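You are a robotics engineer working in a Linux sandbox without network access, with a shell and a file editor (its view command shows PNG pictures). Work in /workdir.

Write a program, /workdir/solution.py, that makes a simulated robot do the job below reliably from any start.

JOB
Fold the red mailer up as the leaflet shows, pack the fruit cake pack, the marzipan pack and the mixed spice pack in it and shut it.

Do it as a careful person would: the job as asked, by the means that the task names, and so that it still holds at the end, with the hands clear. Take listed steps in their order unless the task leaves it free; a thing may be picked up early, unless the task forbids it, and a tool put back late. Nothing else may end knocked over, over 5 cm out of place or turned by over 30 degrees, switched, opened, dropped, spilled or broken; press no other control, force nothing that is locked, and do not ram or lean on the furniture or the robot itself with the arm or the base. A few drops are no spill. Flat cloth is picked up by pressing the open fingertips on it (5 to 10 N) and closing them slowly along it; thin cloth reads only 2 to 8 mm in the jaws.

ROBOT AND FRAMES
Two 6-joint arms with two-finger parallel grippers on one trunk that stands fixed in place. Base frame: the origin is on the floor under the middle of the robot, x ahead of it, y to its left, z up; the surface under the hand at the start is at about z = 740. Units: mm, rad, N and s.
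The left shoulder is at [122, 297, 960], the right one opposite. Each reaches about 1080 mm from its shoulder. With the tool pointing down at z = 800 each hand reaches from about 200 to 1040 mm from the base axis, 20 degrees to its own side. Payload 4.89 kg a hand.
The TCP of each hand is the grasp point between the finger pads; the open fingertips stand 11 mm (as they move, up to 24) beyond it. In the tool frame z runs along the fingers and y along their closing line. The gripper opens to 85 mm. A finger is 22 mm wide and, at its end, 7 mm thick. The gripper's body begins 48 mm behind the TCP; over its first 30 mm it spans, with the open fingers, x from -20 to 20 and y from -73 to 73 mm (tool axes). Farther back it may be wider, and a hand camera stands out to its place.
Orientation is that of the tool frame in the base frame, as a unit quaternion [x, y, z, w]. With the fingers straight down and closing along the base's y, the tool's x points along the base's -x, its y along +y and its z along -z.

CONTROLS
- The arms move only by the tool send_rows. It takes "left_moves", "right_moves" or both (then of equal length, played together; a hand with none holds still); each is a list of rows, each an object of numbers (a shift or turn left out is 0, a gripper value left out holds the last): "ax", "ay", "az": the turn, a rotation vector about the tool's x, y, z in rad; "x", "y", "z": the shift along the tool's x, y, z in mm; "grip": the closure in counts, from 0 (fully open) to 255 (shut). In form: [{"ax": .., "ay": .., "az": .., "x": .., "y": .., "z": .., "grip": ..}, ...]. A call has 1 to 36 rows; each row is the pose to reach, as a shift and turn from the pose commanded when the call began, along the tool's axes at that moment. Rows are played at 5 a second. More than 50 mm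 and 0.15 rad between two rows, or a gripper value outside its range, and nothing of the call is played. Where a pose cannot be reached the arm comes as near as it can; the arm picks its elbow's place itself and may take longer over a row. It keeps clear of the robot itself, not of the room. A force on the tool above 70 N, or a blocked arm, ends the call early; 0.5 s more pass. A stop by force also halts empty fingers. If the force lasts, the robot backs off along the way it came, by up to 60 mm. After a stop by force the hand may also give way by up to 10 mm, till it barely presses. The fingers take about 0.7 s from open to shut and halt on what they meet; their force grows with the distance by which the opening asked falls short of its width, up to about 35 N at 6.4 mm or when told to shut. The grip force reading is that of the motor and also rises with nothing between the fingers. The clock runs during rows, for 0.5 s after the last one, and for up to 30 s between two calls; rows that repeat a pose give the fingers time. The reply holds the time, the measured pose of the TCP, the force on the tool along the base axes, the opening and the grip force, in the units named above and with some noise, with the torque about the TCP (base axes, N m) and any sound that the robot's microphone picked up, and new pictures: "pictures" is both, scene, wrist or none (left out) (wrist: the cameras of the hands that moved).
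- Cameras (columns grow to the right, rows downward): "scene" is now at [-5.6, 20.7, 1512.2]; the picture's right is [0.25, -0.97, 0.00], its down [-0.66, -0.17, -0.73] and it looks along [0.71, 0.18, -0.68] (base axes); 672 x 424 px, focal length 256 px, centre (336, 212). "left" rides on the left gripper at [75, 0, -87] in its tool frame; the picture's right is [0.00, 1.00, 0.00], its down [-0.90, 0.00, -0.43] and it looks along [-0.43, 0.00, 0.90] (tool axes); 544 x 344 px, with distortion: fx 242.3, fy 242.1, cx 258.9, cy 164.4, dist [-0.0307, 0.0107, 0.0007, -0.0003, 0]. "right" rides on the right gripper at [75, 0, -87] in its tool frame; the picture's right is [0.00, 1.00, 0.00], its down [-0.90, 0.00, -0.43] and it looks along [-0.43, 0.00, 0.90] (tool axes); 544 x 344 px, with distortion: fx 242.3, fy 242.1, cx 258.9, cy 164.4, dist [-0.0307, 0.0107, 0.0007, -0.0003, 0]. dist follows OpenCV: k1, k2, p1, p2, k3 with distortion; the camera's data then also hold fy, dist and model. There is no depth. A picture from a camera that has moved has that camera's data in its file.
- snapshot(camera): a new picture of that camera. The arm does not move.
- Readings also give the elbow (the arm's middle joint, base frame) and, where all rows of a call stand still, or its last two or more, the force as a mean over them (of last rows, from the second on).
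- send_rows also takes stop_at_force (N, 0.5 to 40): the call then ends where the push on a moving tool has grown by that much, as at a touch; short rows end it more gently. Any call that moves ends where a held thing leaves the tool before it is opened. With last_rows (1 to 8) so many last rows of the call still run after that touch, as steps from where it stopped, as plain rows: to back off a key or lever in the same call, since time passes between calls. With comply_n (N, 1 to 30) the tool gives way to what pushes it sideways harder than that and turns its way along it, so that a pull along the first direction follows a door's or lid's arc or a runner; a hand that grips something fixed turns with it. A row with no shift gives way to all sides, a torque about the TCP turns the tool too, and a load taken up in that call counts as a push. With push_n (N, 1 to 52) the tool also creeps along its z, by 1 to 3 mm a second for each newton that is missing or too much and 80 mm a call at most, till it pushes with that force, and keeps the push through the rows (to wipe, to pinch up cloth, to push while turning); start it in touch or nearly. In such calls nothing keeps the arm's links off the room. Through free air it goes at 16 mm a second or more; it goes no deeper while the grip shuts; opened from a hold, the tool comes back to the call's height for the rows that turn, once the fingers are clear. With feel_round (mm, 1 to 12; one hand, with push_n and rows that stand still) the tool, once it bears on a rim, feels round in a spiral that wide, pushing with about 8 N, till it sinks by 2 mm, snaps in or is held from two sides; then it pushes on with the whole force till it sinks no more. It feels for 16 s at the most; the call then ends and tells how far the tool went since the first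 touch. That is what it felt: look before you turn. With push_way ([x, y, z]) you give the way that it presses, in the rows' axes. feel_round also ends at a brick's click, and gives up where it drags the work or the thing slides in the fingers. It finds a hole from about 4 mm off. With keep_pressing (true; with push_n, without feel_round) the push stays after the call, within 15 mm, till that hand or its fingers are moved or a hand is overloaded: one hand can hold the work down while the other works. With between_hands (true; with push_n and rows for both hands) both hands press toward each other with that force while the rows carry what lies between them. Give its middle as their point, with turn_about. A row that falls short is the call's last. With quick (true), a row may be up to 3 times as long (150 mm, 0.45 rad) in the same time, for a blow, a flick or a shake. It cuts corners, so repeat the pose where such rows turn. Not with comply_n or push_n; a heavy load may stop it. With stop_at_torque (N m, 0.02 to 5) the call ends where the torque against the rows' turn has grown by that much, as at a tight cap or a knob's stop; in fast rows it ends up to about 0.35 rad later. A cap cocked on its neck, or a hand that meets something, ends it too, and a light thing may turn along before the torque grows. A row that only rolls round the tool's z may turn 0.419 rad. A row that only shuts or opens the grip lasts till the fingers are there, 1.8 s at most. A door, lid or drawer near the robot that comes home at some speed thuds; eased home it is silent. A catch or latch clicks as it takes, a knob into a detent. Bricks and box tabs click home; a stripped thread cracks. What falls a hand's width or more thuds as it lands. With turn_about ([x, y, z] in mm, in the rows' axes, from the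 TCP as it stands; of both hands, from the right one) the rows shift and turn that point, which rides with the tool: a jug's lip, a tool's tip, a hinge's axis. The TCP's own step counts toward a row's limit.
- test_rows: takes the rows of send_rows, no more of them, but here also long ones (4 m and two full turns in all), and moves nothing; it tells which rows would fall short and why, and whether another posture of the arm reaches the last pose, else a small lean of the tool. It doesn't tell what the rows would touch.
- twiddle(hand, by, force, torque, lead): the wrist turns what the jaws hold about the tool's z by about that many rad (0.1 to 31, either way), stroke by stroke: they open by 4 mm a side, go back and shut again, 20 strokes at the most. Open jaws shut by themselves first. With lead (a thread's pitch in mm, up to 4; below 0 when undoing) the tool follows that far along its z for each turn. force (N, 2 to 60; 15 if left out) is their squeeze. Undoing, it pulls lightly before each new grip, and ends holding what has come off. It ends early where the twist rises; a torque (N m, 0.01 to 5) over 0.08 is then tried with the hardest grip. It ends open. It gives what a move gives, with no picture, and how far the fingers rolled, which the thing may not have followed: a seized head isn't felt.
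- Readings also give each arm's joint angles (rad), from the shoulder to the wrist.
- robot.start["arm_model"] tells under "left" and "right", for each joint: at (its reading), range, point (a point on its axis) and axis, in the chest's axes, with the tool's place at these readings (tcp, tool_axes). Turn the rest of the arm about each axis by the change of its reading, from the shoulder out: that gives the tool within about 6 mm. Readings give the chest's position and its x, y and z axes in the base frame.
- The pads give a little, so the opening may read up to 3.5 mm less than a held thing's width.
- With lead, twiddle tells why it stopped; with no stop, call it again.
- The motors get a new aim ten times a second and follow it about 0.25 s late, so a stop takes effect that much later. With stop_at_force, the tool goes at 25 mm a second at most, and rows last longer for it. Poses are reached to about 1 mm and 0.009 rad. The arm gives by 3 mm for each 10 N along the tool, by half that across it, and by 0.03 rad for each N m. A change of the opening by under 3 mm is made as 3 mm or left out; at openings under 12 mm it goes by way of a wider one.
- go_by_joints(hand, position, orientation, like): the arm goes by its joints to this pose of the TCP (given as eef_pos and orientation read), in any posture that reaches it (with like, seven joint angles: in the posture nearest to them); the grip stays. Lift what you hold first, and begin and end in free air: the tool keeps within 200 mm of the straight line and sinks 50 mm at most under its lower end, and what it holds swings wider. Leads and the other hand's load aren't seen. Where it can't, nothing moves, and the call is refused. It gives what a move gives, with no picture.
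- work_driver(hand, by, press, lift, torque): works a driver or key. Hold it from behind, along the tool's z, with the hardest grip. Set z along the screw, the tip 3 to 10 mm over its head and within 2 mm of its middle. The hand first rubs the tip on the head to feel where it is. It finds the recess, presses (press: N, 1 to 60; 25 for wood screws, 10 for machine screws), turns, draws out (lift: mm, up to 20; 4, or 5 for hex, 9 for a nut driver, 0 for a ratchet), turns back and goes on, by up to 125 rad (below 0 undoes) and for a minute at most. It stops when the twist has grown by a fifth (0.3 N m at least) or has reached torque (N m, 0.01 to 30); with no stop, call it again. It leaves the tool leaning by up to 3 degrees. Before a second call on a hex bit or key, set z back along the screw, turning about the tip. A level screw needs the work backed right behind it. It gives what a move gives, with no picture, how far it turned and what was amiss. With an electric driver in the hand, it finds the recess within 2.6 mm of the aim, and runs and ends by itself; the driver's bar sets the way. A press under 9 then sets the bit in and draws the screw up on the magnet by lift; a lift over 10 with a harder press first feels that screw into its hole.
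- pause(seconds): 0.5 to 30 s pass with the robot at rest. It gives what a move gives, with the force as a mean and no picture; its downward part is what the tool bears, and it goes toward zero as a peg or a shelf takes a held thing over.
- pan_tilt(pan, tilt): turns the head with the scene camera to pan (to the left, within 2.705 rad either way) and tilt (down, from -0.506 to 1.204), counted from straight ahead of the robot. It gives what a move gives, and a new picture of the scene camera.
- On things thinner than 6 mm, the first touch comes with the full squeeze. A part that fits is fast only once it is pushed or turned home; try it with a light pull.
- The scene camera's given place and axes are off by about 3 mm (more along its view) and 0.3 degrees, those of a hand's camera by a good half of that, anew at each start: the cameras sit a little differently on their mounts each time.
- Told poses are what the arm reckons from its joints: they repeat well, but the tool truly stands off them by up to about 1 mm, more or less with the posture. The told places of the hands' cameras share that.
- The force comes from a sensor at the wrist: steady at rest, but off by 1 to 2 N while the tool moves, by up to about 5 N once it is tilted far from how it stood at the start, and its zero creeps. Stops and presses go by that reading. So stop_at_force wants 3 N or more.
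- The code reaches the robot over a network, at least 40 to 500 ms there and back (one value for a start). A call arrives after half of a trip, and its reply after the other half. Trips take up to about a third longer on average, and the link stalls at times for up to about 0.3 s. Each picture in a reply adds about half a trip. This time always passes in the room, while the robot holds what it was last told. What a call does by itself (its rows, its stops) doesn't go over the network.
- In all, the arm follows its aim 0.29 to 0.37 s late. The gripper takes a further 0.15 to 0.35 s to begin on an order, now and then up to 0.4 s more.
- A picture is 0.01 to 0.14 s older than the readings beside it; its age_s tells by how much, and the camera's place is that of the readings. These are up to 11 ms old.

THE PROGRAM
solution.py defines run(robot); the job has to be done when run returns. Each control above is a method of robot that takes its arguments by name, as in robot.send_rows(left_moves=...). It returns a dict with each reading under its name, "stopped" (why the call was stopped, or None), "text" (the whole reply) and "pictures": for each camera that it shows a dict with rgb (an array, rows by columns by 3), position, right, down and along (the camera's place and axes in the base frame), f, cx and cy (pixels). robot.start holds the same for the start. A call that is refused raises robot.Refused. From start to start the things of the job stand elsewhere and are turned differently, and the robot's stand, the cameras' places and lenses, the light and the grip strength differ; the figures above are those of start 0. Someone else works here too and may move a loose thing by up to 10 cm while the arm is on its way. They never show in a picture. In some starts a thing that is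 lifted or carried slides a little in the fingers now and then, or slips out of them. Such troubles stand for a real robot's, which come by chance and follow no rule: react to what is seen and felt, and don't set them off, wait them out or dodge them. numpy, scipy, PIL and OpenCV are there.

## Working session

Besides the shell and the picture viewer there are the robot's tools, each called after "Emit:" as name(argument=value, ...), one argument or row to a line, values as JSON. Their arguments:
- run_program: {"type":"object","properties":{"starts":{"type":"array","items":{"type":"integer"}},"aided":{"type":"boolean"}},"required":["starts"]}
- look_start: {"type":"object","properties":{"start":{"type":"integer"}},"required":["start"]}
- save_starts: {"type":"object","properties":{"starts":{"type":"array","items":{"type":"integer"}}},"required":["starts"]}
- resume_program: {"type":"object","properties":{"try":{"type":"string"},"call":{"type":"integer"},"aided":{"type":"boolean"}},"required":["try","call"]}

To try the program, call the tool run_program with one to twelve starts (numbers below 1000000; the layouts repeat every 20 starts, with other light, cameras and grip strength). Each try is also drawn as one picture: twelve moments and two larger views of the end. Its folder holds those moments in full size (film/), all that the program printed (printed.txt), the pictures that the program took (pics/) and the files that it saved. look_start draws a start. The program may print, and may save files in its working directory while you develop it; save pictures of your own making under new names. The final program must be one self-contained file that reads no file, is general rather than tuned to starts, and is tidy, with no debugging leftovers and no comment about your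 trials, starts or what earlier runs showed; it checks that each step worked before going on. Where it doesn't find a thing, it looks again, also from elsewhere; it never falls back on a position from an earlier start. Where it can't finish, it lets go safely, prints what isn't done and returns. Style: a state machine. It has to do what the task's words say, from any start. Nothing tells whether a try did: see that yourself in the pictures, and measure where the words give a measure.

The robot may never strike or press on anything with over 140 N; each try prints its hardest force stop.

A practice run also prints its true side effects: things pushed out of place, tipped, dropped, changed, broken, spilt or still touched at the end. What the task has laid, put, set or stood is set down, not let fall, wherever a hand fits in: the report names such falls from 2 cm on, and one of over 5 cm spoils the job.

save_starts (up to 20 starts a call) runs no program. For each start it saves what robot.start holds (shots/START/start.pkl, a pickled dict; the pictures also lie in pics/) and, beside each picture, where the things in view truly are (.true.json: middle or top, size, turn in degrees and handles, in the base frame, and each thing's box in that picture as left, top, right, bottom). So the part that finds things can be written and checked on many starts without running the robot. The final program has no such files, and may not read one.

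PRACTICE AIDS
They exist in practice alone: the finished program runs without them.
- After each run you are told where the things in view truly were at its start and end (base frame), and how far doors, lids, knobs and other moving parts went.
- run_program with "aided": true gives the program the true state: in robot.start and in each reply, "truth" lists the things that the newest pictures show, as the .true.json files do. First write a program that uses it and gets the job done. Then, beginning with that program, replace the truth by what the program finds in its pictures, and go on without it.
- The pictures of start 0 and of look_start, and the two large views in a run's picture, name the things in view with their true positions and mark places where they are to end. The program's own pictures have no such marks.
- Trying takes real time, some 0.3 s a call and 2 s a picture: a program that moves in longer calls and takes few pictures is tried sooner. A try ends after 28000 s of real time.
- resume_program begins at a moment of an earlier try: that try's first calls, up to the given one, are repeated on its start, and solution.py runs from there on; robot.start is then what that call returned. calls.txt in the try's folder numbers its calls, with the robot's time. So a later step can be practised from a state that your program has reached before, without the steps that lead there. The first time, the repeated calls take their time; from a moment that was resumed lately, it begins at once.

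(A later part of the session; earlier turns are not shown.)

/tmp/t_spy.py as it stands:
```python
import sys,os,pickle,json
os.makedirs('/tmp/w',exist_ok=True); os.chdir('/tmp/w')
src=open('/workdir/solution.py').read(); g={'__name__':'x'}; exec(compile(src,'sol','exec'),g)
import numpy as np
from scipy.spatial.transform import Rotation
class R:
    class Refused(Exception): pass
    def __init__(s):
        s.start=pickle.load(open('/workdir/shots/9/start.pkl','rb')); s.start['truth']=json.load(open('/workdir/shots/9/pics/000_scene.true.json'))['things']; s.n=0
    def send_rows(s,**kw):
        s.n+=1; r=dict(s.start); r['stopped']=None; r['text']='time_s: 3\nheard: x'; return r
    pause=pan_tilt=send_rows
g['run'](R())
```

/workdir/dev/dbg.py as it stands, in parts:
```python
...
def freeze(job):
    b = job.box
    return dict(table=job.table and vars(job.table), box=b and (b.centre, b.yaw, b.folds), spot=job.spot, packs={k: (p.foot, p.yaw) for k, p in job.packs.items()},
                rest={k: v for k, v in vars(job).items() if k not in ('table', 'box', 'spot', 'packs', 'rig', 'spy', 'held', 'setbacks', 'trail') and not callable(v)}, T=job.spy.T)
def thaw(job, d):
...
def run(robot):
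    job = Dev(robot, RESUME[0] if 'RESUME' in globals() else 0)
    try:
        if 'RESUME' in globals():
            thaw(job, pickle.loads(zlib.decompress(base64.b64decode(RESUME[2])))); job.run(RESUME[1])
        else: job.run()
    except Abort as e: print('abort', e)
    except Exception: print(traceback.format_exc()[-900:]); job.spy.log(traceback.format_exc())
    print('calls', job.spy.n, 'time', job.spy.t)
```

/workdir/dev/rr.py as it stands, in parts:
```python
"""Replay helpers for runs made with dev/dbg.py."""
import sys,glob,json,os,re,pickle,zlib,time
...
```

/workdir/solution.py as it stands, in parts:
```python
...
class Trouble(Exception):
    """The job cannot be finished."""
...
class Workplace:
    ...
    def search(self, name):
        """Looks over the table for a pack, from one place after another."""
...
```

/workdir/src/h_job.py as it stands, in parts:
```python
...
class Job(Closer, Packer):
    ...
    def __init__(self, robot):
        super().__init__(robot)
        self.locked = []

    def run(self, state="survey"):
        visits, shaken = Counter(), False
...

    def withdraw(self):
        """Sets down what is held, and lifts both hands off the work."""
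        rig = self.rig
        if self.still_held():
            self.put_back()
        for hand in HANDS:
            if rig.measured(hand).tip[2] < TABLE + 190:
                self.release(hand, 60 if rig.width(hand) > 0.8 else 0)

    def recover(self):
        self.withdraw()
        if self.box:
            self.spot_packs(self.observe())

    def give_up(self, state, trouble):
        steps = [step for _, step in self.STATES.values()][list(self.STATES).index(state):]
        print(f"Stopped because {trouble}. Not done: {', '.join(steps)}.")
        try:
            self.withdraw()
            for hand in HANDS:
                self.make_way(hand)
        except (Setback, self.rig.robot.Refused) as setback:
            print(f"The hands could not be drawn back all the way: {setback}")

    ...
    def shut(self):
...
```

```bash
cd /workdir && cp -r src /tmp/src_061 && python3 - <<'EOF'
import re
p='src/h_job.py'
s=open(p).read()
old=s[s.index("        self.locked = []\n\n    def run"):s.index("    def withdraw(self):")]
new='''        self.state = "survey"
        self.locked = []    # the sides whose tabs have clicked home

    def run(self):
        visits, shaken = Counter(), False
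        while self.state != "done":
            visits[self.state] += 1
            limit, step = self.STATES[self.state]
            try:
                if visits[self.state] > limit:
                    raise Trouble("it did not work in several attempts")
                if shaken:
                    self.recover()
                self.state, shaken = getattr(self, self.state)(), False
            except (Setback, self.rig.robot.Refused) as setback:
                print(f"Setback in {step}: {setback}")
                shaken = True
            except Trouble as trouble:
                self.give_up(trouble)
                return
        print("The mailer is folded, packed and shut.")

'''
s=s.replace(old,new)
s=s.replace('''    def give_up(self, state, trouble):
        steps = [step for _, step in self.STATES.values()][list(self.STATES).index(state):]''','''    def give_up(self, trouble):
        steps = [step for _, step in self.STATES.values()][list(self.STATES).index(self.state):]''')
open(p,'w').write(s)
p='dev/dbg.py'
s=open(p).read()
s=s.replace("job.run(RESUME[1])","job.state = RESUME[1]; job.run()").replace("'setbacks', 'trail')","'setbacks', 'trail', 'state')")
open(p,'w').write(s)
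EOF
grep -n "\.run(" dev/*.py /tmp/t_spy.py | head -20
cat src/*.py > solution.py
python3 - <<'EOF'
import ast,re,collections
src=open('/workdir/solution.py').read()
t=ast.parse(src)
defs=[]
for n in ast.walk(t):
    if isinstance(n,(ast.FunctionDef,ast.ClassDef)): defs.append(n.name)
for n in t.body:
    if isinstance(n,ast.Assign):
        for x in ast.walk(n.targets[0]):
            if isinstance(x,ast.Name): defs.append(x.id)
    if isinstance(n,(ast.Import,ast.ImportFrom)):
        defs+= [a.asname or a.name for a in n.names]
for n in ast.walk(t):
    if isinstance(n,ast.Attribute) and isinstance(n.ctx,ast.Store): defs.append(n.attr)
for d in sorted(set(defs)):
    c=len(re.findall(r'\b'+re.escape(d)+r'\b',src))
    if c<2 and not d.startswith('__'): print('unused',d)
# unused locals / args
for f in ast.walk(t):
    if isinstance(f,ast.FunctionDef):
        st={x.id for x in ast.walk(f) if isinstance(x,ast.Name) and isinstance(x.ctx,ast.Store)}|{a.arg for a in f.args.args}
        ld={x.id for x in ast.walk(f) if isinstance(x,ast.Name) and isinstance(x.ctx,ast.Load)}
        u=st-ld-{'_','self'}
        if u: print(f.name,u)
print(len(src.splitlines()),'lines; longest',max(map(len,src.splitlines())))
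print([l for l in src.splitlines() if re.search(r'truth|open\(|pickle|debug|trial|start \d|run \d',l)])
EOF
```

```text
dev/dbg.py:103:            thaw(job, pickle.loads(zlib.decompress(base64.b64decode(RESUME[2])))); job.state = RESUME[1]; job.run()
dev/dbg.py:104:        else: job.run()
dev/ghost.py:70:    t0=time.time(); j.run()
1772 lines; longest 126
['        trials = np.tile(self.values, (len(options) + 1, 1))', '        trials[1:, index] = options', '        self.values = max(trials, key=self.overlap)', '    trials = [Mailer(middle - 55 * heading(yaw + 90), yaw) for yaw in range(-180, 180, 6)]', '    best = max(trials, key=lambda box: np.sum(footprint(box.corners()) & patch))']
```

```bash
cd /workdir && sed -i 's/\btrials\b/candidates/g' src/c_see.py && cat src/*.py > solution.py && python3 -c "import solution" && awk 'length>124' solution.py && sed -n 55,85p dev/ghost.py && cat dev/g.sh
```

```text
        path = [wide(clear, max(14, clear))] + [wide(lid, rise) for lid, rise in ((8, 10), (20, 22), (30, 30)) if lid > clear]
        return True
    def slide_in_fingers(s,place,height): return np.zeros(3)
    def drag(s,shift): super().drag(shift); s.box=s.box.placed(s.box.centre+shift,s.box.yaw); s.log.append(f'drag{np.linalg.norm(shift):.0f}')
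    def press_lid(s,h): super().press_lid(h); return True
    def set_down(s,place,*a):
        g=s.held[1]; super().set_down(place,*a)
        s.log.append(f'{place.name[:4]}:{g.hand[0]}{g.camera}/{g.tilt}>{place.foot[:2]}e{lookup(s.table.inside,place.sheets()[0][0]).min():.0f}' if place.foot[2]<741 else g.hand[0].upper())
    def carry(s,st): y=s.box.yaw; super().carry(st); s.log.append(f'turn{s.box.yaw-y:.0f}'); s.stages+=st
def go(k):
    g=Ghost(k); j=GJob(g); j.log=[]; j.stages=[]; j.T={}
    for kk,c in[(kk,c) for kk in(k%20,k%20+1000,k) for c in('scene','left','right')]:
        for t in json.load(open(f'/workdir/shots/{kk}/pics/000_{c}.true.json'))['things']: j.T[t['name']]=t
    tb=Table(j.views(g.start)); n=vec(1,-1)/2**.5 if k%20 in(0,7,8,11,13,14,15,18) else vec(1,0); m=vec(-n[1],n[0])
    P=PLAN[tb.inside>0]; g.wall=(n,(P@n).max()); L=PLAN[tb.clear==0]; d=(L@n).min(); F=L[L@n<d+35]@m
    g.leaf=np.array([[*(n*(d+.45*z)+m*x),740+z] for z in range(0,311,30) for x in np.linspace(F.min(),F.max(),14)])
    t0=time.time(); j.run()
    print(k,'W',j.spot[:2],' '.join(j.log),f'| {g.t:.0f}s {g.calls} calls {g.pics} looks cpu {time.time()-t0:.0f}')
    lim={'UNREACH':0,'WRAP':0,'elbow':22,'j6':8,'foot':320,'arms':25,'wall':70,'leaf':50}
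    print('    ',[f'{a} {v:.0f} {c}' for a,(v,c) in g.worst.items() if v<lim[a.split()[-1]] and a!='tuck arms'],flush=True)
for k in sys.argv[1:]: go(int(k))
cd /workdir; (python3 dev/ghost.py 0 1 2 3 4 5 6 7 8 9 > g1.txt 2>&1 &  python3 dev/ghost.py 10 11 12 13 14 15 16 17 18 19 > g2.txt 2>&1; wait); cat g1.txt g2.txt | grep -v '^The mailer' | sed "s/'arms -5 lid_flaps.fold_tuck.fork',\?//; s/'right wall [456][0-9] lid_flaps.squeeze_wing',\?//" | grep -v '^ *\[ *\]$' | cut -c1-300
```

Emit:
run_program(
  starts=[101,102,103,104,105,106,107,108,109,110,111,112],
)

```text
start 101: the program ran to its end; ended at 994 s after 332 calls; force stops 0; side effects: none; picture: runs/062_start101/film.png
truly, at the start (base frame, mm): red mailer middle [826.0, 331.0, 741.0], turned -30.0 degrees; fruit cake pack middle [763.0, 662.0, 755.0], turned 138.0 degrees; red mailer inside top [828.0, 335.0, 743.0], turned -30.0 degrees; marzipan pack middle [669.0, 51.0, 749.0], turned -53.0 degrees; mixed spice pack middle [891.0, 15.0, 750.0], turned 153.0 degrees; red mailer left inner wall middle [664.0, 425.0, 741.0], turned to 0.0 degrees (shut 90.0, open 0.0); red mailer left wall top middle [692.0, 409.0, 741.0], turned to 0.0 degrees (shut 90.0, open 0.0); red mailer left front ear middle [682.0, 315.0, 741.0], turned to -0.0 degrees (shut 90.0, open 0.0); red mailer left outer wall middle [720.0, 393.0, 741.0], turned to -0.0 degrees (shut 90.0, open 0.0); red mailer left back ear middle [769.0, 465.0, 741.0], turned to 0.0 degrees (shut 90.0, open 0.0); red mailer front wall middle [781.0, 255.0, 741.0], turned to 0.0 degrees (shut 90.0, open 0.0); red mailer left lid wing middle [825.0, 535.0, 741.0], turned to 0.0 degrees (shut 90.0, open 0.0)
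truly, at the end (base frame, mm): red mailer left wall top middle [677.0, 222.0, 799.0], turned to 92.2 degrees (shut 90.0, open 0.0); red mailer right wall top middle [711.0, 45.0, 799.0], turned to 92.2 degrees (shut 90.0, open 0.0); red mailer left outer wall middle [677.0, 225.0, 771.0], turned to 89.5 degrees (shut 90.0, open 0.0); red mailer left lid wing middle [679.0, 214.0, 776.0], turned to 89.2 degrees (shut 90.0, open 0.0); red mailer right outer wall middle [711.0, 42.0, 771.0], turned to 89.5 degrees (shut 90.0, open 0.0); red mailer right lid wing middle [710.0, 53.0, 776.0], turned to 90.2 degrees (shut 90.0, open 0.0); red mailer left inner wall middle [678.0, 218.0, 771.0], turned to 87.1 degrees (shut 90.0, open 0.0); red mailer right inner wall middle [710.0, 49.0, 771.0], turned to 87.1 degrees (shut 90.0, open 0.0); red mailer lid middle [695.0, 134.0, 797.0], turned to 91.5 degrees (shut 90.0, open 0.0); red mailer back wall middle [752.0, 144.0, 771.0], turned to 90.8 degrees (shut 90.0, open 0.0); red mailer front wall middle [636.0, 123.0, 770.0], turned to 89.6 degrees (shut 90.0, open 0.0)
truly, parts that move: red mailer left inner wall turns from 90 (shut) to 0 (open) degrees: 0 at the start, 0 to 129.6 on the way, 87.1 at the end; red mailer left wall top turns from 90 (shut) to 0 (open) degrees: 0 at the start, 0 to 94.6 on the way, 92.2 at the end; red mailer left front ear turns from 90 (shut) to 0 (open) degrees: -0 at the start, -44.1 to 160.1 on the way, 89.5 at the end; red mailer left outer wall turns from 90 (shut) to 0 (open) degrees: -0 at the start, -0 to 96.8 on the way, 89.5 at the end; red mailer left back ear turns from 90 (shut) to 0 (open) degrees: 0 at the start, -14.7 to 164.1 on the way, 89.5 at the end; red mailer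 front wall turns from 90 (shut) to 0 (open) degrees: 0 at the start, 0 to 150.9 on the way, 89.6 at the end; red mailer left lid wing turns from 90 (shut) to 0 (open) degrees: 0 at the start, 0 to 153.9 on the way, 89.2 at the end; red mailer right front ear turns from 90 (shut) to 0 (open) degrees: -0 at the start, -44.1 to 154.7 on the way, 89.5 at the end
Setback in making room round the mailer: the mixed spice pack is not in the fingers
The mailer is folded, packed and shut.

start 102: the program ran to its end; ended at 1000 s after 308 calls; force stops 0; side effects: none; picture: runs/062_start102/film.png
truly, at the start (base frame, mm): red mailer middle [762.0, 316.0, 741.0], turned -56.0 degrees; fruit cake pack middle [695.0, 690.0, 755.0], turned 133.0 degrees; red mailer inside top [765.0, 319.0, 743.0], turned -56.0 degrees; marzipan pack middle [930.0, -14.0, 749.0], turned -88.0 degrees; mixed spice pack middle [661.0, -1.0, 750.0], turned -169.0 degrees; red mailer left inner wall middle [657.0, 471.0, 741.0], turned to 0.0 degrees (shut 90.0, open 0.0); red mailer left wall top middle [675.0, 445.0, 741.0], turned to 0.0 degrees (shut 90.0, open 0.0); red mailer left front ear middle [625.0, 364.0, 741.0], turned to -0.0 degrees (shut 90.0, open 0.0); red mailer left outer wall middle [693.0, 418.0, 741.0], turned to -0.0 degrees (shut 90.0, open 0.0); red mailer left back ear middle [769.0, 461.0, 741.0], turned to 0.0 degrees (shut 90.0, open 0.0); red mailer right front ear middle [755.0, 172.0, 741.0], turned to -0.0 degrees (shut 90.0, open 0.0); red mailer front wall middle [689.0, 267.0, 741.0], turned to 0.0 degrees (shut 90.0, open 0.0); red mailer left lid wing middle [850.0, 500.0, 741.0], turned to 0.0 degrees (shut 90.0, open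 0.0); red mailer back wall middle [835.0, 366.0, 741.0], turned to -0.0 degrees (shut 90.0, open 0.0); red mailer right inner wall middle [867.0, 162.0, 741.0], turned to 0.0 degrees (shut 90.0, open 0.0); red mailer right wall top middle [849.0, 188.0, 741.0], turned to 0.0 degrees (shut 90.0, open 0.0)
truly, at the end (base frame, mm): red mailer left wall top middle [680.0, 228.0, 799.0], turned to 92.1 degrees (shut 90.0, open 0.0); red mailer right wall top middle [712.0, 50.0, 799.0], turned to 92.5 degrees (shut 90.0, open 0.0); red mailer left outer wall middle [679.0, 231.0, 771.0], turned to 89.5 degrees (shut 90.0, open 0.0); red mailer left lid wing middle [682.0, 220.0, 776.0], turned to 89.2 degrees (shut 90.0, open 0.0); red mailer left inner wall middle [681.0, 224.0, 771.0], turned to 87.2 degrees (shut 90.0, open 0.0); red mailer right outer wall middle [712.0, 47.0, 771.0], turned to 89.5 degrees (shut 90.0, open 0.0); red mailer right lid wing middle [711.0, 58.0, 776.0], turned to 89.3 degrees (shut 90.0, open 0.0); red mailer right inner wall middle [711.0, 54.0, 771.0], turned to 86.7 degrees (shut 90.0, open 0.0); red mailer lid middle [697.0, 139.0, 797.0], turned to 91.5 degrees (shut 90.0, open 0.0); red mailer front wall middle [638.0, 128.0, 770.0], turned to 89.3 degrees (shut 90.0, open 0.0); red mailer back wall middle [754.0, 149.0, 771.0], turned to 90.8 degrees (shut 90.0, open 0.0)
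truly, parts that move: red mailer left inner wall turns from 90 (shut) to 0 (open) degrees: 0 at the start, -0.1 to 130.1 on the way, 87.2 at the end; red mailer left wall top turns from 90 (shut) to 0 (open) degrees: 0 at the start, -0.8 to 94.1 on the way, 92.1 at the end; red mailer left front ear turns from 90 (shut) to 0 (open) degrees: -0 at the start, -28 to 161 on the way, 89.5 at the end; red mailer left outer wall turns from 90 (shut) to 0 (open) degrees: -0 at the start, -0 to 98.3 on the way, 89.5 at the end; red mailer left back ear turns from 90 (shut) to 0 (open) degrees: 0 at the start, -10 to 160.6 on the way, 89.5 at the end; red mailer right front ear turns from 90 (shut) to 0 (open) degrees: -0 at the start, -28 to 156.8 on the way, 89.5 at the end; red mailer front wall turns from 90 (shut) to 0 (open) degrees: 0 at the start, 0 to 147 on the way, 89.3 at the end; red mailer left lid wing turns from 90 (shut) to 0 (open) degrees: 0 at the start, -0.1 to 153.4 on the way, 89.2 at the end
The mailer is folded, packed and shut.

start 103: the program ran to its end; ended at 927 s after 307 calls; force stops 0; side effects: none; picture: runs/062_start103/film.png
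truly, at the start (base frame, mm): red mailer middle [741.0, 312.0, 741.0], turned -70.0 degrees; fruit cake pack middle [850.0, 771.0, 755.0], turned -26.0 degrees; red mailer inside top [745.0, 313.0, 743.0], turned -70.0 degrees; marzipan pack middle [705.0, -71.0, 749.0], turned -158.0 degrees; mixed spice pack middle [764.0, 38.0, 750.0], turned -70.0 degrees; red mailer left front ear middle [620.0, 391.0, 741.0], turned to -0.0 degrees (shut 90.0, open 0.0); red mailer left inner wall middle [678.0, 487.0, 741.0], turned to 0.0 degrees (shut 90.0, open 0.0); red mailer left wall top middle [688.0, 457.0, 741.0], turned to 0.0 degrees (shut 90.0, open 0.0); red mailer left outer wall middle [699.0, 427.0, 741.0], turned to -0.0 degrees (shut 90.0, open 0.0); red mailer right front ear middle [699.0, 173.0, 741.0], turned to -0.0 degrees (shut 90.0, open 0.0); red mailer front wall middle [659.0, 282.0, 741.0], turned to 0.0 degrees (shut 90.0, open 0.0); red mailer left back ear middle [783.0, 450.0, 741.0], turned to 0.0 degrees (shut 90.0, open 0.0); red mailer right inner wall middle [805.0, 136.0, 741.0], turned to 0.0 degrees (shut 90.0, open 0.0); red mailer right wall top middle [794.0, 166.0, 741.0], turned to 0.0 degrees (shut 90.0, open 0.0); red mailer right outer wall middle [783.0, 197.0, 741.0], turned to -0.0 degrees (shut 90.0, open 0.0); red mailer back wall middle [824.0, 342.0, 741.0], turned to -0.0 degrees (shut 90.0, open 0.0)
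truly, at the end (base frame, mm): red mailer left wall top middle [654.0, 239.0, 799.0], turned to 92.7 degrees (shut 90.0, open 0.0); red mailer right wall top middle [692.0, 63.0, 799.0], turned to 92.3 degrees (shut 90.0, open 0.0); red mailer left outer wall middle [653.0, 242.0, 771.0], turned to 89.5 degrees (shut 90.0, open 0.0); red mailer right outer wall middle [693.0, 60.0, 771.0], turned to 89.5 degrees (shut 90.0, open 0.0); red mailer left lid wing middle [656.0, 232.0, 776.0], turned to 88.9 degrees (shut 90.0, open 0.0); red mailer right lid wing middle [691.0, 71.0, 776.0], turned to 89.0 degrees (shut 90.0, open 0.0); red mailer left inner wall middle [655.0, 235.0, 771.0], turned to 86.6 degrees (shut 90.0, open 0.0); red mailer right inner wall middle [691.0, 66.0, 771.0], turned to 87.0 degrees (shut 90.0, open 0.0); red mailer lid middle [674.0, 151.0, 797.0], turned to 91.5 degrees (shut 90.0, open 0.0); red mailer back wall middle [730.0, 163.0, 771.0], turned to 90.8 degrees (shut 90.0, open 0.0); red mailer front wall middle [615.0, 138.0, 770.0], turned to 89.4 degrees (shut 90.0, open 0.0)
truly, parts that move: red mailer left front ear turns from 90 (shut) to 0 (open) degrees: -0 at the start, -35.3 to 160.3 on the way, 89.5 at the end; red mailer left inner wall turns from 90 (shut) to 0 (open) degrees: 0 at the start, 0 to 129.7 on the way, 86.6 at the end; red mailer left wall top turns from 90 (shut) to 0 (open) degrees: 0 at the start, 0 to 94.6 on the way, 92.7 at the end; red mailer left outer wall turns from 90 (shut) to 0 (open) degrees: -0 at the start, -0 to 95.4 on the way, 89.5 at the end; red mailer right front ear turns from 90 (shut) to 0 (open) degrees: -0 at the start, -35.3 to 158.3 on the way, 89.5 at the end; red mailer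 front wall turns from 90 (shut) to 0 (open) degrees: 0 at the start, 0 to 148.7 on the way, 89.4 at the end; red mailer left back ear turns from 90 (shut) to 0 (open) degrees: 0 at the start, -13.7 to 160.3 on the way, 89.5 at the end; red mailer right inner wall turns from 90 (shut) to 0 (open) degrees: 0 at the start, 0 to 133.1 on the way, 87 at the end
The mailer is folded, packed and shut.

start 104: the program ran to its end; ended at 1032 s after 323 calls; force stops 1, the hardest at 70 N; side effects: none; picture: runs/062_start104/film.png
truly, at the start (base frame, mm): red mailer middle [912.0, 280.0, 741.0], turned 106.0 degrees; fruit cake pack middle [794.0, 687.0, 755.0], turned -163.0 degrees; red mailer inside top [909.0, 279.0, 743.0], turned 106.0 degrees; marzipan pack middle [899.0, -90.0, 749.0], turned -139.0 degrees; mixed spice pack middle [812.0, -54.0, 750.0], turned 17.0 degrees; red mailer right lid wing middle [715.0, 332.0, 741.0], turned to 0.0 degrees (shut 90.0, open 0.0); red mailer tuck flap middle [665.0, 211.0, 741.0], turned to -0.0 degrees (shut 90.0, open 0.0); red mailer left lid wing middle [771.0, 133.0, 741.0], turned to 0.0 degrees (shut 90.0, open 0.0)
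truly, at the end (base frame, mm): red mailer left wall top middle [709.0, 214.0, 799.0], turned to 92.7 degrees (shut 90.0, open 0.0); red mailer right wall top middle [743.0, 36.0, 799.0], turned to 92.4 degrees (shut 90.0, open 0.0); red mailer left outer wall middle [709.0, 217.0, 771.0], turned to 89.5 degrees (shut 90.0, open 0.0); red mailer right outer wall middle [743.0, 33.0, 771.0], turned to 89.5 degrees (shut 90.0, open 0.0); red mailer left lid wing middle [711.0, 206.0, 776.0], turned to 88.9 degrees (shut 90.0, open 0.0); red mailer right lid wing middle [741.0, 44.0, 776.0], turned to 89.2 degrees (shut 90.0, open 0.0); red mailer left inner wall middle [710.0, 210.0, 771.0], turned to 86.5 degrees (shut 90.0, open 0.0); red mailer right inner wall middle [742.0, 40.0, 771.0], turned to 86.9 degrees (shut 90.0, open 0.0); red mailer lid middle [727.0, 125.0, 797.0], turned to 91.5 degrees (shut 90.0, open 0.0); red mailer back wall middle [784.0, 136.0, 771.0], turned to 90.9 degrees (shut 90.0, open 0.0); red mailer front wall middle [668.0, 114.0, 770.0], turned to 89.4 degrees (shut 90.0, open 0.0)
truly, parts that move: red mailer right lid wing turns from 90 (shut) to 0 (open) degrees: 0 at the start, 0 to 156.2 on the way, 89.2 at the end; red mailer tuck flap turns from 90 (shut) to 0 (open) degrees: -0 at the start, -1.4 to 114.7 on the way, 88.1 at the end; red mailer left lid wing turns from 90 (shut) to 0 (open) degrees: 0 at the start, -1 to 151.1 on the way, 88.9 at the end; red mailer right inner wall turns from 90 (shut) to 0 (open) degrees: 0 at the start, 0 to 130.9 on the way, 86.9 at the end; red mailer right wall top turns from 90 (shut) to 0 (open) degrees: 0 at the start, 0 to 94.5 on the way, 92.4 at the end; red mailer left back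 ear turns from 90 (shut) to 0 (open) degrees: 0 at the start, -0.7 to 159.3 on the way, 89.5 at the end; red mailer left inner wall turns from 90 (shut) to 0 (open) degrees: 0 at the start, 0 to 128.6 on the way, 86.5 at the end; red mailer left wall top turns from 90 (shut) to 0 (open) degrees: 0 at the start, 0 to 94.6 on the way, 92.7 at the end
Setback in folding the back wall: stopped in row 34 (left hand): the force on the tool passed its limit at 70 N (the readings are from after the stop); the commanded pose is now the measured one
Setback in packing: the fingers met the fruit cake pack
The mailer is folded, packed and shut.

start 105: the program ran to its end; ended at 967 s after 299 calls; force stops 0; side effects: none; picture: runs/062_start105/film.png
truly, at the start (base frame, mm): red mailer middle [778.0, 294.0, 741.0], turned -119.0 degrees; fruit cake pack middle [725.0, 669.0, 755.0], turned -52.0 degrees; red mailer inside top [782.0, 292.0, 743.0], turned -119.0 degrees; marzipan pack middle [819.0, 70.0, 749.0], turned 72.0 degrees; mixed spice pack middle [782.0, -7.0, 750.0], turned 173.0 degrees; red mailer front wall middle [702.0, 337.0, 741.0], turned to 0.0 degrees (shut 90.0, open 0.0); red mailer right inner wall middle [688.0, 131.0, 741.0], turned to 0.0 degrees (shut 90.0, open 0.0); red mailer left front ear middle [759.0, 438.0, 741.0], turned to -0.0 degrees (shut 90.0, open 0.0); red mailer right wall top middle [703.0, 159.0, 741.0], turned to 0.0 degrees (shut 90.0, open 0.0); red mailer right front ear middle [646.0, 235.0, 741.0], turned to -0.0 degrees (shut 90.0, open 0.0); red mailer right outer wall middle [719.0, 187.0, 741.0], turned to -0.0 degrees (shut 90.0, open 0.0); red mailer left outer wall middle [838.0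, 401.0, 741.0], turned to -0.0 degrees (shut 90.0, open 0.0)
truly, at the end (base frame, mm): red mailer left wall top middle [704.0, 215.0, 799.0], turned to 92.5 degrees (shut 90.0, open 0.0); red mailer right wall top middle [741.0, 38.0, 799.0], turned to 92.3 degrees (shut 90.0, open 0.0); red mailer left outer wall middle [703.0, 218.0, 771.0], turned to 89.5 degrees (shut 90.0, open 0.0); red mailer left lid wing middle [706.0, 207.0, 776.0], turned to 88.9 degrees (shut 90.0, open 0.0); red mailer right outer wall middle [742.0, 35.0, 771.0], turned to 89.5 degrees (shut 90.0, open 0.0); red mailer right lid wing middle [740.0, 46.0, 776.0], turned to 89.7 degrees (shut 90.0, open 0.0); red mailer left inner wall middle [705.0, 211.0, 771.0], turned to 86.8 degrees (shut 90.0, open 0.0); red mailer right inner wall middle [740.0, 42.0, 771.0], turned to 87.0 degrees (shut 90.0, open 0.0); red mailer lid middle [723.0, 127.0, 797.0], turned to 91.4 degrees (shut 90.0, open 0.0); red mailer back wall middle [780.0, 139.0, 771.0], turned to 90.9 degrees (shut 90.0, open 0.0); red mailer front wall middle [665.0, 114.0, 770.0], turned to 89.4 degrees (shut 90.0, open 0.0)
truly, parts that move: red mailer front wall turns from 90 (shut) to 0 (open) degrees: 0 at the start, 0 to 147.4 on the way, 89.4 at the end; red mailer right inner wall turns from 90 (shut) to 0 (open) degrees: 0 at the start, 0 to 133.5 on the way, 87 at the end; red mailer left front ear turns from 90 (shut) to 0 (open) degrees: -0 at the start, -29.5 to 160.2 on the way, 89.5 at the end; red mailer right wall top turns from 90 (shut) to 0 (open) degrees: 0 at the start, 0 to 94.5 on the way, 92.3 at the end; red mailer right front ear turns from 90 (shut) to 0 (open) degrees: -0 at the start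, -29.5 to 156.2 on the way, 89.5 at the end; red mailer right outer wall turns from 90 (shut) to 0 (open) degrees: -0 at the start, -0.2 to 97.4 on the way, 89.5 at the end; red mailer left outer wall turns from 90 (shut) to 0 (open) degrees: -0 at the start, -0.1 to 95.9 on the way, 89.5 at the end; red mailer right back ear turns from 90 (shut) to 0 (open) degrees: 0 at the start, -10.6 to 159.5 on the way, 89.5 at the end
The mailer is folded, packed and shut.

start 106: the program ran to its end; ended at 939 s after 308 calls; force stops 0; side effects: none; picture: runs/062_start106/film.png
truly, at the start (base frame, mm): red mailer middle [747.0, 296.0, 741.0], turned -58.0 degrees; fruit cake pack middle [741.0, 609.0, 755.0], turned 31.0 degrees; red mailer inside top [751.0, 298.0, 743.0], turned -58.0 degrees; marzipan pack middle [695.0, 4.0, 749.0], turned -84.0 degrees; mixed spice pack middle [1021.0, 125.0, 750.0], turned 134.0 degrees; red mailer left inner wall middle [649.0, 455.0, 741.0], turned to 0.0 degrees (shut 90.0, open 0.0); red mailer left wall top middle [666.0, 428.0, 741.0], turned to 0.0 degrees (shut 90.0, open 0.0); red mailer left outer wall middle [683.0, 400.0, 741.0], turned to -0.0 degrees (shut 90.0, open 0.0); red mailer left front ear middle [612.0, 349.0, 741.0], turned to -0.0 degrees (shut 90.0, open 0.0); red mailer left back ear middle [760.0, 441.0, 741.0], turned to 0.0 degrees (shut 90.0, open 0.0); red mailer right front ear middle [735.0, 152.0, 741.0], turned to -0.0 degrees (shut 90.0, open 0.0); red mailer front wall middle [673.0, 250.0, 741.0], turned to 0.0 degrees (shut 90.0, open 0.0); red mailer left lid wing middle [842.0, 477.0, 741.0], turned to 0.0 degrees (shut 90.0, open 0.0); red mailer back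 wall middle [822.0, 343.0, 741.0], turned to -0.0 degrees (shut 90.0, open 0.0); red mailer right wall top middle [829.0, 165.0, 741.0], turned to 0.0 degrees (shut 90.0, open 0.0); red mailer right outer wall middle [812.0, 192.0, 741.0], turned to -0.0 degrees (shut 90.0, open 0.0)
truly, at the end (base frame, mm): red mailer left wall top middle [675.0, 232.0, 799.0], turned to 92.7 degrees (shut 90.0, open 0.0); red mailer right wall top middle [710.0, 55.0, 799.0], turned to 92.3 degrees (shut 90.0, open 0.0); red mailer left outer wall middle [675.0, 235.0, 771.0], turned to 89.5 degrees (shut 90.0, open 0.0); red mailer left lid wing middle [677.0, 224.0, 776.0], turned to 89.0 degrees (shut 90.0, open 0.0); red mailer right outer wall middle [711.0, 52.0, 771.0], turned to 89.5 degrees (shut 90.0, open 0.0); red mailer left inner wall middle [676.0, 228.0, 771.0], turned to 86.6 degrees (shut 90.0, open 0.0); red mailer right lid wing middle [709.0, 63.0, 776.0], turned to 88.9 degrees (shut 90.0, open 0.0); red mailer right inner wall middle [709.0, 59.0, 771.0], turned to 87.0 degrees (shut 90.0, open 0.0); red mailer lid middle [693.0, 144.0, 797.0], turned to 91.5 degrees (shut 90.0, open 0.0); red mailer back wall middle [750.0, 155.0, 771.0], turned to 90.8 degrees (shut 90.0, open 0.0); red mailer front wall middle [634.0, 132.0, 770.0], turned to 89.3 degrees (shut 90.0, open 0.0)
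truly, parts that move: red mailer left inner wall turns from 90 (shut) to 0 (open) degrees: 0 at the start, 0 to 129.7 on the way, 86.6 at the end; red mailer left wall top turns from 90 (shut) to 0 (open) degrees: 0 at the start, 0 to 94.7 on the way, 92.7 at the end; red mailer left outer wall turns from 90 (shut) to 0 (open) degrees: -0 at the start, -0 to 97.6 on the way, 89.5 at the end; red mailer left front ear turns from 90 (shut) to 0 (open) degrees: -0 at the start, -27.9 to 163.2 on the way, 89.5 at the end; red mailer left back ear turns from 90 (shut) to 0 (open) degrees: 0 at the start, -9.4 to 160.1 on the way, 89.5 at the end; red mailer right front ear turns from 90 (shut) to 0 (open) degrees: -0 at the start, -27.9 to 158.5 on the way, 89.5 at the end; red mailer front wall turns from 90 (shut) to 0 (open) degrees: 0 at the start, 0 to 146.9 on the way, 89.3 at the end; red mailer left lid wing turns from 90 (shut) to 0 (open) degrees: 0 at the start, -0.2 to 153.4 on the way, 89 at the end
The mailer is folded, packed and shut.

start 107: the program ran to its end; ended at 891 s after 300 calls; force stops 0; side effects: none; picture: runs/062_start107/film.png
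truly, at the start (base frame, mm): red mailer middle [723.0, 275.0, 741.0], turned -156.0 degrees; fruit cake pack middle [933.0, 521.0, 755.0], turned 163.0 degrees; red mailer inside top [725.0, 272.0, 743.0], turned -156.0 degrees; marzipan pack middle [487.0, 111.0, 749.0], turned 3.0 degrees; mixed spice pack middle [635.0, -28.0, 750.0], turned -24.0 degrees; red mailer right front ear middle [582.0, 307.0, 741.0], turned to -0.0 degrees (shut 90.0, open 0.0); red mailer front wall middle [687.0, 355.0, 741.0], turned to 0.0 degrees (shut 90.0, open 0.0); red mailer right lid wing middle [701.0, 73.0, 741.0], turned to 0.0 degrees (shut 90.0, open 0.0); red mailer right outer wall middle [611.0, 225.0, 741.0], turned to -0.0 degrees (shut 90.0, open 0.0); red mailer right wall top middle [582.0, 212.0, 741.0], turned to 0.0 degrees (shut 90.0, open 0.0); red mailer left front ear middle [794.0, 402.0, 741.0], turned to -0.0 degrees (shut 90.0, open 0.0); red mailer right inner wall middle [553.0, 199.0, 741.0], turned to 0.0 degrees (shut 90.0, open 0.0); red mailer right back ear middle [653.0, 149.0, 741.0], turned to 0.0 degrees (shut 90.0, open 0.0); red mailer tuck flap middle [828.0, 41.0, 741.0], turned to -0.0 degrees (shut 90.0, open 0.0)
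truly, at the end (base frame, mm): red mailer right wall top middle [679.0, 89.0, 799.0], turned to 91.8 degrees (shut 90.0, open 0.0); red mailer left wall top middle [644.0, 266.0, 799.0], turned to 92.8 degrees (shut 90.0, open 0.0); red mailer right outer wall middle [679.0, 86.0, 771.0], turned to 89.5 degrees (shut 90.0, open 0.0); red mailer left outer wall middle [644.0, 270.0, 771.0], turned to 89.5 degrees (shut 90.0, open 0.0); red mailer right lid wing middle [678.0, 97.0, 776.0], turned to 90.3 degrees (shut 90.0, open 0.0); red mailer left lid wing middle [646.0, 259.0, 776.0], turned to 88.9 degrees (shut 90.0, open 0.0); red mailer right inner wall middle [678.0, 93.0, 771.0], turned to 87.5 degrees (shut 90.0, open 0.0); red mailer left inner wall middle [645.0, 263.0, 771.0], turned to 86.5 degrees (shut 90.0, open 0.0); red mailer lid middle [662.0, 178.0, 797.0], turned to 91.5 degrees (shut 90.0, open 0.0); red mailer back wall middle [719.0, 189.0, 771.0], turned to 90.8 degrees (shut 90.0, open 0.0); red mailer front wall middle [603.0, 166.0, 770.0], turned to 89.3 degrees (shut 90.0, open 0.0); mailer leaflet middle [1073.0, -10.0, 873.0], turned -133.0 degrees
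truly, parts that move: red mailer right front ear turns from 90 (shut) to 0 (open) degrees: -0 at the start, -33.8 to 157.7 on the way, 89.5 at the end; red mailer front wall turns from 90 (shut) to 0 (open) degrees: 0 at the start, 0 to 148.4 on the way, 89.3 at the end; red mailer right lid wing turns from 90 (shut) to 0 (open) degrees: 0 at the start, 0 to 155.7 on the way, 90.3 at the end; red mailer right outer wall turns from 90 (shut) to 0 (open) degrees: -0 at the start, -0.1 to 98.6 on the way, 89.5 at the end; red mailer right wall top turns from 90 (shut) to 0 (open) degrees: 0 at the start, 0 to 93.9 on the way, 91.8 at the end; red mailer left front ear turns from 90 (shut) to 0 (open) degrees: -0 at the start, -33.8 to 160.1 on the way, 89.5 at the end; red mailer right inner wall turns from 90 (shut) to 0 (open) degrees: 0 at the start, 0 to 132.9 on the way, 87.5 at the end; red mailer right back ear turns from 90 (shut) to 0 (open) degrees: 0 at the start, -14.7 to 160.1 on the way, 89.5 at the end
The mailer is folded, packed and shut.

start 108: the program ran to its end; ended at 1019 s after 330 calls; force stops 0; side effects: none; picture: runs/062_start108/film.png
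truly, at the start (base frame, mm): red mailer middle [872.0, 251.0, 741.0], turned 30.0 degrees; fruit cake pack middle [963.0, 487.0, 755.0], turned 11.0 degrees; red mailer inside top [870.0, 254.0, 743.0], turned 30.0 degrees; marzipan pack middle [649.0, 47.0, 749.0], turned 157.0 degrees; mixed spice pack middle [765.0, 13.0, 750.0], turned 22.0 degrees; red mailer left lid wing middle [695.0, 352.0, 741.0], turned to 0.0 degrees (shut 90.0, open 0.0); red mailer tuck flap middle [744.0, 474.0, 741.0], turned to -0.0 degrees (shut 90.0, open 0.0); red mailer left back ear middle [728.0, 268.0, 741.0], turned to 0.0 degrees (shut 90.0, open 0.0); red mailer lid middle [785.0, 402.0, 741.0], turned to -0.0 degrees (shut 90.0, open 0.0); red mailer left inner wall middle [710.0, 158.0, 741.0], turned to 0.0 degrees (shut 90.0, open 0.0); red mailer left wall top middle [738.0, 174.0, 741.0], turned to 0.0 degrees (shut 90.0, open 0.0); red mailer back wall middle [828.0, 327.0, 741.0], turned to -0.0 degrees (shut 90.0, open 0.0); red mailer left outer wall middle [766.0, 190.0, 741.0], turned to -0.0 degrees (shut 90.0, open 0.0); red mailer right lid wing middle [874.0, 454.0, 741.0], turned to 0.0 degrees (shut 90.0, open 0.0)
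truly, at the end (base frame, mm): red mailer left wall top middle [629.0, 277.0, 799.0], turned to 92.5 degrees (shut 90.0, open 0.0); red mailer right wall top middle [665.0, 100.0, 799.0], turned to 92.3 degrees (shut 90.0, open 0.0); red mailer left outer wall middle [629.0, 280.0, 771.0], turned to 89.5 degrees (shut 90.0, open 0.0); red mailer left lid wing middle [631.0, 269.0, 776.0], turned to 89.1 degrees (shut 90.0, open 0.0); red mailer left inner wall middle [630.0, 273.0, 771.0], turned to 86.8 degrees (shut 90.0, open 0.0); red mailer right outer wall middle [666.0, 97.0, 771.0], turned to 89.5 degrees (shut 90.0, open 0.0); red mailer right lid wing middle [664.0, 108.0, 776.0], turned to 89.6 degrees (shut 90.0, open 0.0); red mailer right inner wall middle [664.0, 104.0, 771.0], turned to 87.0 degrees (shut 90.0, open 0.0); red mailer lid middle [648.0, 189.0, 797.0], turned to 91.5 degrees (shut 90.0, open 0.0); red mailer back wall middle [705.0, 200.0, 771.0], turned to 90.8 degrees (shut 90.0, open 0.0); red mailer front wall middle [589.0, 177.0, 770.0], turned to 89.4 degrees (shut 90.0, open 0.0)
truly, parts that move: red mailer left lid wing turns from 90 (shut) to 0 (open) degrees: 0 at the start, 0 to 153.7 on the way, 89.1 at the end; red mailer tuck flap turns from 90 (shut) to 0 (open) degrees: -0 at the start, -0 to 110.9 on the way, 88 at the end; red mailer left back ear turns from 90 (shut) to 0 (open) degrees: 0 at the start, -11.6 to 162.2 on the way, 89.5 at the end; red mailer lid turns from 90 (shut) to 0 (open) degrees: -0 at the start, -52.4 to 91.5 on the way, 91.5 at the end; red mailer left inner wall turns from 90 (shut) to 0 (open) degrees: 0 at the start, -0.6 to 129.6 on the way, 86.8 at the end; red mailer left wall top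 turns from 90 (shut) to 0 (open) degrees: 0 at the start, -0.2 to 94.6 on the way, 92.5 at the end; red mailer back wall turns from 90 (shut) to 0 (open) degrees: -0 at the start, -0 to 140.3 on the way, 90.8 at the end; red mailer left outer wall turns from 90 (shut) to 0 (open) degrees: -0 at the start, -0.1 to 98.5 on the way, 89.5 at the end
The mailer is folded, packed and shut.

start 109: the program ran to its end; ended at 933 s after 313 calls; force stops 0; side effects: none; picture: runs/062_start109/film.png
truly, at the start (base frame, mm): red mailer middle [773.0, 333.0, 741.0], turned 180.0 degrees; fruit cake pack middle [796.0, 609.0, 755.0], turned 11.0 degrees; red mailer inside top [773.0, 329.0, 743.0], turned 180.0 degrees; marzipan pack middle [631.0, 66.0, 749.0], turned 81.0 degrees; mixed spice pack middle [733.0, 5.0, 750.0], turned 159.0 degrees; red mailer right lid wing middle [669.0, 158.0, 741.0], turned to 0.0 degrees (shut 90.0, open 0.0); red mailer tuck flap middle [772.0, 76.0, 741.0], turned to -0.0 degrees (shut 90.0, open 0.0); red mailer right front ear middle [658.0, 420.0, 741.0], turned to -0.0 degrees (shut 90.0, open 0.0); red mailer right inner wall middle [587.0, 334.0, 741.0], turned to -0.0 degrees (shut 90.0, open 0.0); red mailer right wall top middle [619.0, 333.0, 741.0], turned to -0.0 degrees (shut 90.0, open 0.0); red mailer right outer wall middle [651.0, 333.0, 741.0], turned to -0.0 degrees (shut 90.0, open 0.0); red mailer lid middle [773.0, 158.0, 741.0], turned to -0.0 degrees (shut 90.0, open 0.0); red mailer right back ear middle [657.0, 247.0, 741.0], turned to 0.0 degrees (shut 90.0, open 0.0); red mailer front wall middle [774.0, 421.0, 741.0], turned to 0.0 degrees (shut 90.0, open 0.0); red mailer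 back wall middle [773.0, 245.0, 741.0], turned to -0.0 degrees (shut 90.0, open 0.0); red mailer left lid wing middle [876.0, 157.0, 741.0], turned to 0.0 degrees (shut 90.0, open 0.0)
truly, at the end (base frame, mm): red mailer left wall top middle [675.0, 227.0, 799.0], turned to 92.8 degrees (shut 90.0, open 0.0); red mailer right wall top middle [710.0, 50.0, 799.0], turned to 92.3 degrees (shut 90.0, open 0.0); red mailer left outer wall middle [674.0, 231.0, 771.0], turned to 89.5 degrees (shut 90.0, open 0.0); red mailer left lid wing middle [676.0, 220.0, 776.0], turned to 88.9 degrees (shut 90.0, open 0.0); red mailer right outer wall middle [711.0, 47.0, 771.0], turned to 89.5 degrees (shut 90.0, open 0.0); red mailer right lid wing middle [709.0, 58.0, 776.0], turned to 88.9 degrees (shut 90.0, open 0.0); red mailer left inner wall middle [675.0, 224.0, 771.0], turned to 86.4 degrees (shut 90.0, open 0.0); red mailer right inner wall middle [709.0, 54.0, 771.0], turned to 87.0 degrees (shut 90.0, open 0.0); red mailer lid middle [693.0, 139.0, 797.0], turned to 91.5 degrees (shut 90.0, open 0.0); red mailer back wall middle [750.0, 150.0, 771.0], turned to 90.8 degrees (shut 90.0, open 0.0); red mailer front wall middle [634.0, 127.0, 770.0], turned to 89.5 degrees (shut 90.0, open 0.0)
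truly, parts that move: red mailer right lid wing turns from 90 (shut) to 0 (open) degrees: 0 at the start, 0 to 154.6 on the way, 88.9 at the end; red mailer tuck flap turns from 90 (shut) to 0 (open) degrees: -0 at the start, -0 to 114.4 on the way, 88 at the end; red mailer right front ear turns from 90 (shut) to 0 (open) degrees: -0 at the start, -36.6 to 155.7 on the way, 89.5 at the end; red mailer right inner wall turns from 90 (shut) to 0 (open) degrees: -0 at the start, -0 to 130.8 on the way, 87 at the end; red mailer right wall top turns from 90 (shut) to 0 (open) degrees: -0 at the start, -0 to 94.4 on the way, 92.3 at the end; red mailer right outer wall turns from 90 (shut) to 0 (open) degrees: -0 at the start, -0.1 to 96.8 on the way, 89.5 at the end; red mailer lid turns from 90 (shut) to 0 (open) degrees: -0 at the start, -52.9 to 91.5 on the way, 91.5 at the end; red mailer right back ear turns from 90 (shut) to 0 (open) degrees: 0 at the start, -13.7 to 160 on the way, 89.5 at the end
Setback in making room round the mailer: the marzipan pack is not in the fingers
The mailer is folded, packed and shut.

start 110: the program ran to its end; ended at 737 s after 231 calls; force stops 6, the hardest at 75 N; side effects: none; picture: runs/062_start110/film.png
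truly, at the start (base frame, mm): red mailer middle [735.0, 381.0, 741.0], turned -97.0 degrees; fruit cake pack middle [698.0, 713.0, 755.0], turned 86.0 degrees; red mailer inside top [739.0, 381.0, 743.0], turned -97.0 degrees; marzipan pack middle [806.0, 63.0, 749.0], turned 26.0 degrees; mixed spice pack middle [666.0, 43.0, 750.0], turned -84.0 degrees; red mailer left front ear middle [663.0, 507.0, 741.0], turned to -0.0 degrees (shut 90.0, open 0.0); red mailer front wall middle [648.0, 392.0, 741.0], turned to 0.0 degrees (shut 90.0, open 0.0); red mailer left outer wall middle [750.0, 503.0, 741.0], turned to -0.0 degrees (shut 90.0, open 0.0); red mailer left wall top middle [754.0, 535.0, 741.0], turned to 0.0 degrees (shut 90.0, open 0.0); red mailer left inner wall middle [758.0, 566.0, 741.0], turned to 0.0 degrees (shut 90.0, open 0.0); red mailer right front ear middle [634.0, 277.0, 741.0], turned to -0.0 degrees (shut 90.0, open 0.0); red mailer left back ear middle [835.0, 485.0, 741.0], turned to 0.0 degrees (shut 90.0, open 0.0); red mailer right outer wall middle [719.0, 260.0, 741.0], turned to -0.0 degrees (shut 90.0, open 0.0); red mailer back wall middle [822.0, 370.0, 741.0], turned to -0.0 degrees (shut 90.0, open 0.0); red mailer right wall top middle [715.0, 227.0, 741.0], turned to 0.0 degrees (shut 90.0, open 0.0); red mailer right inner wall middle [711.0, 196.0, 741.0], turned to 0.0 degrees (shut 90.0, open 0.0)
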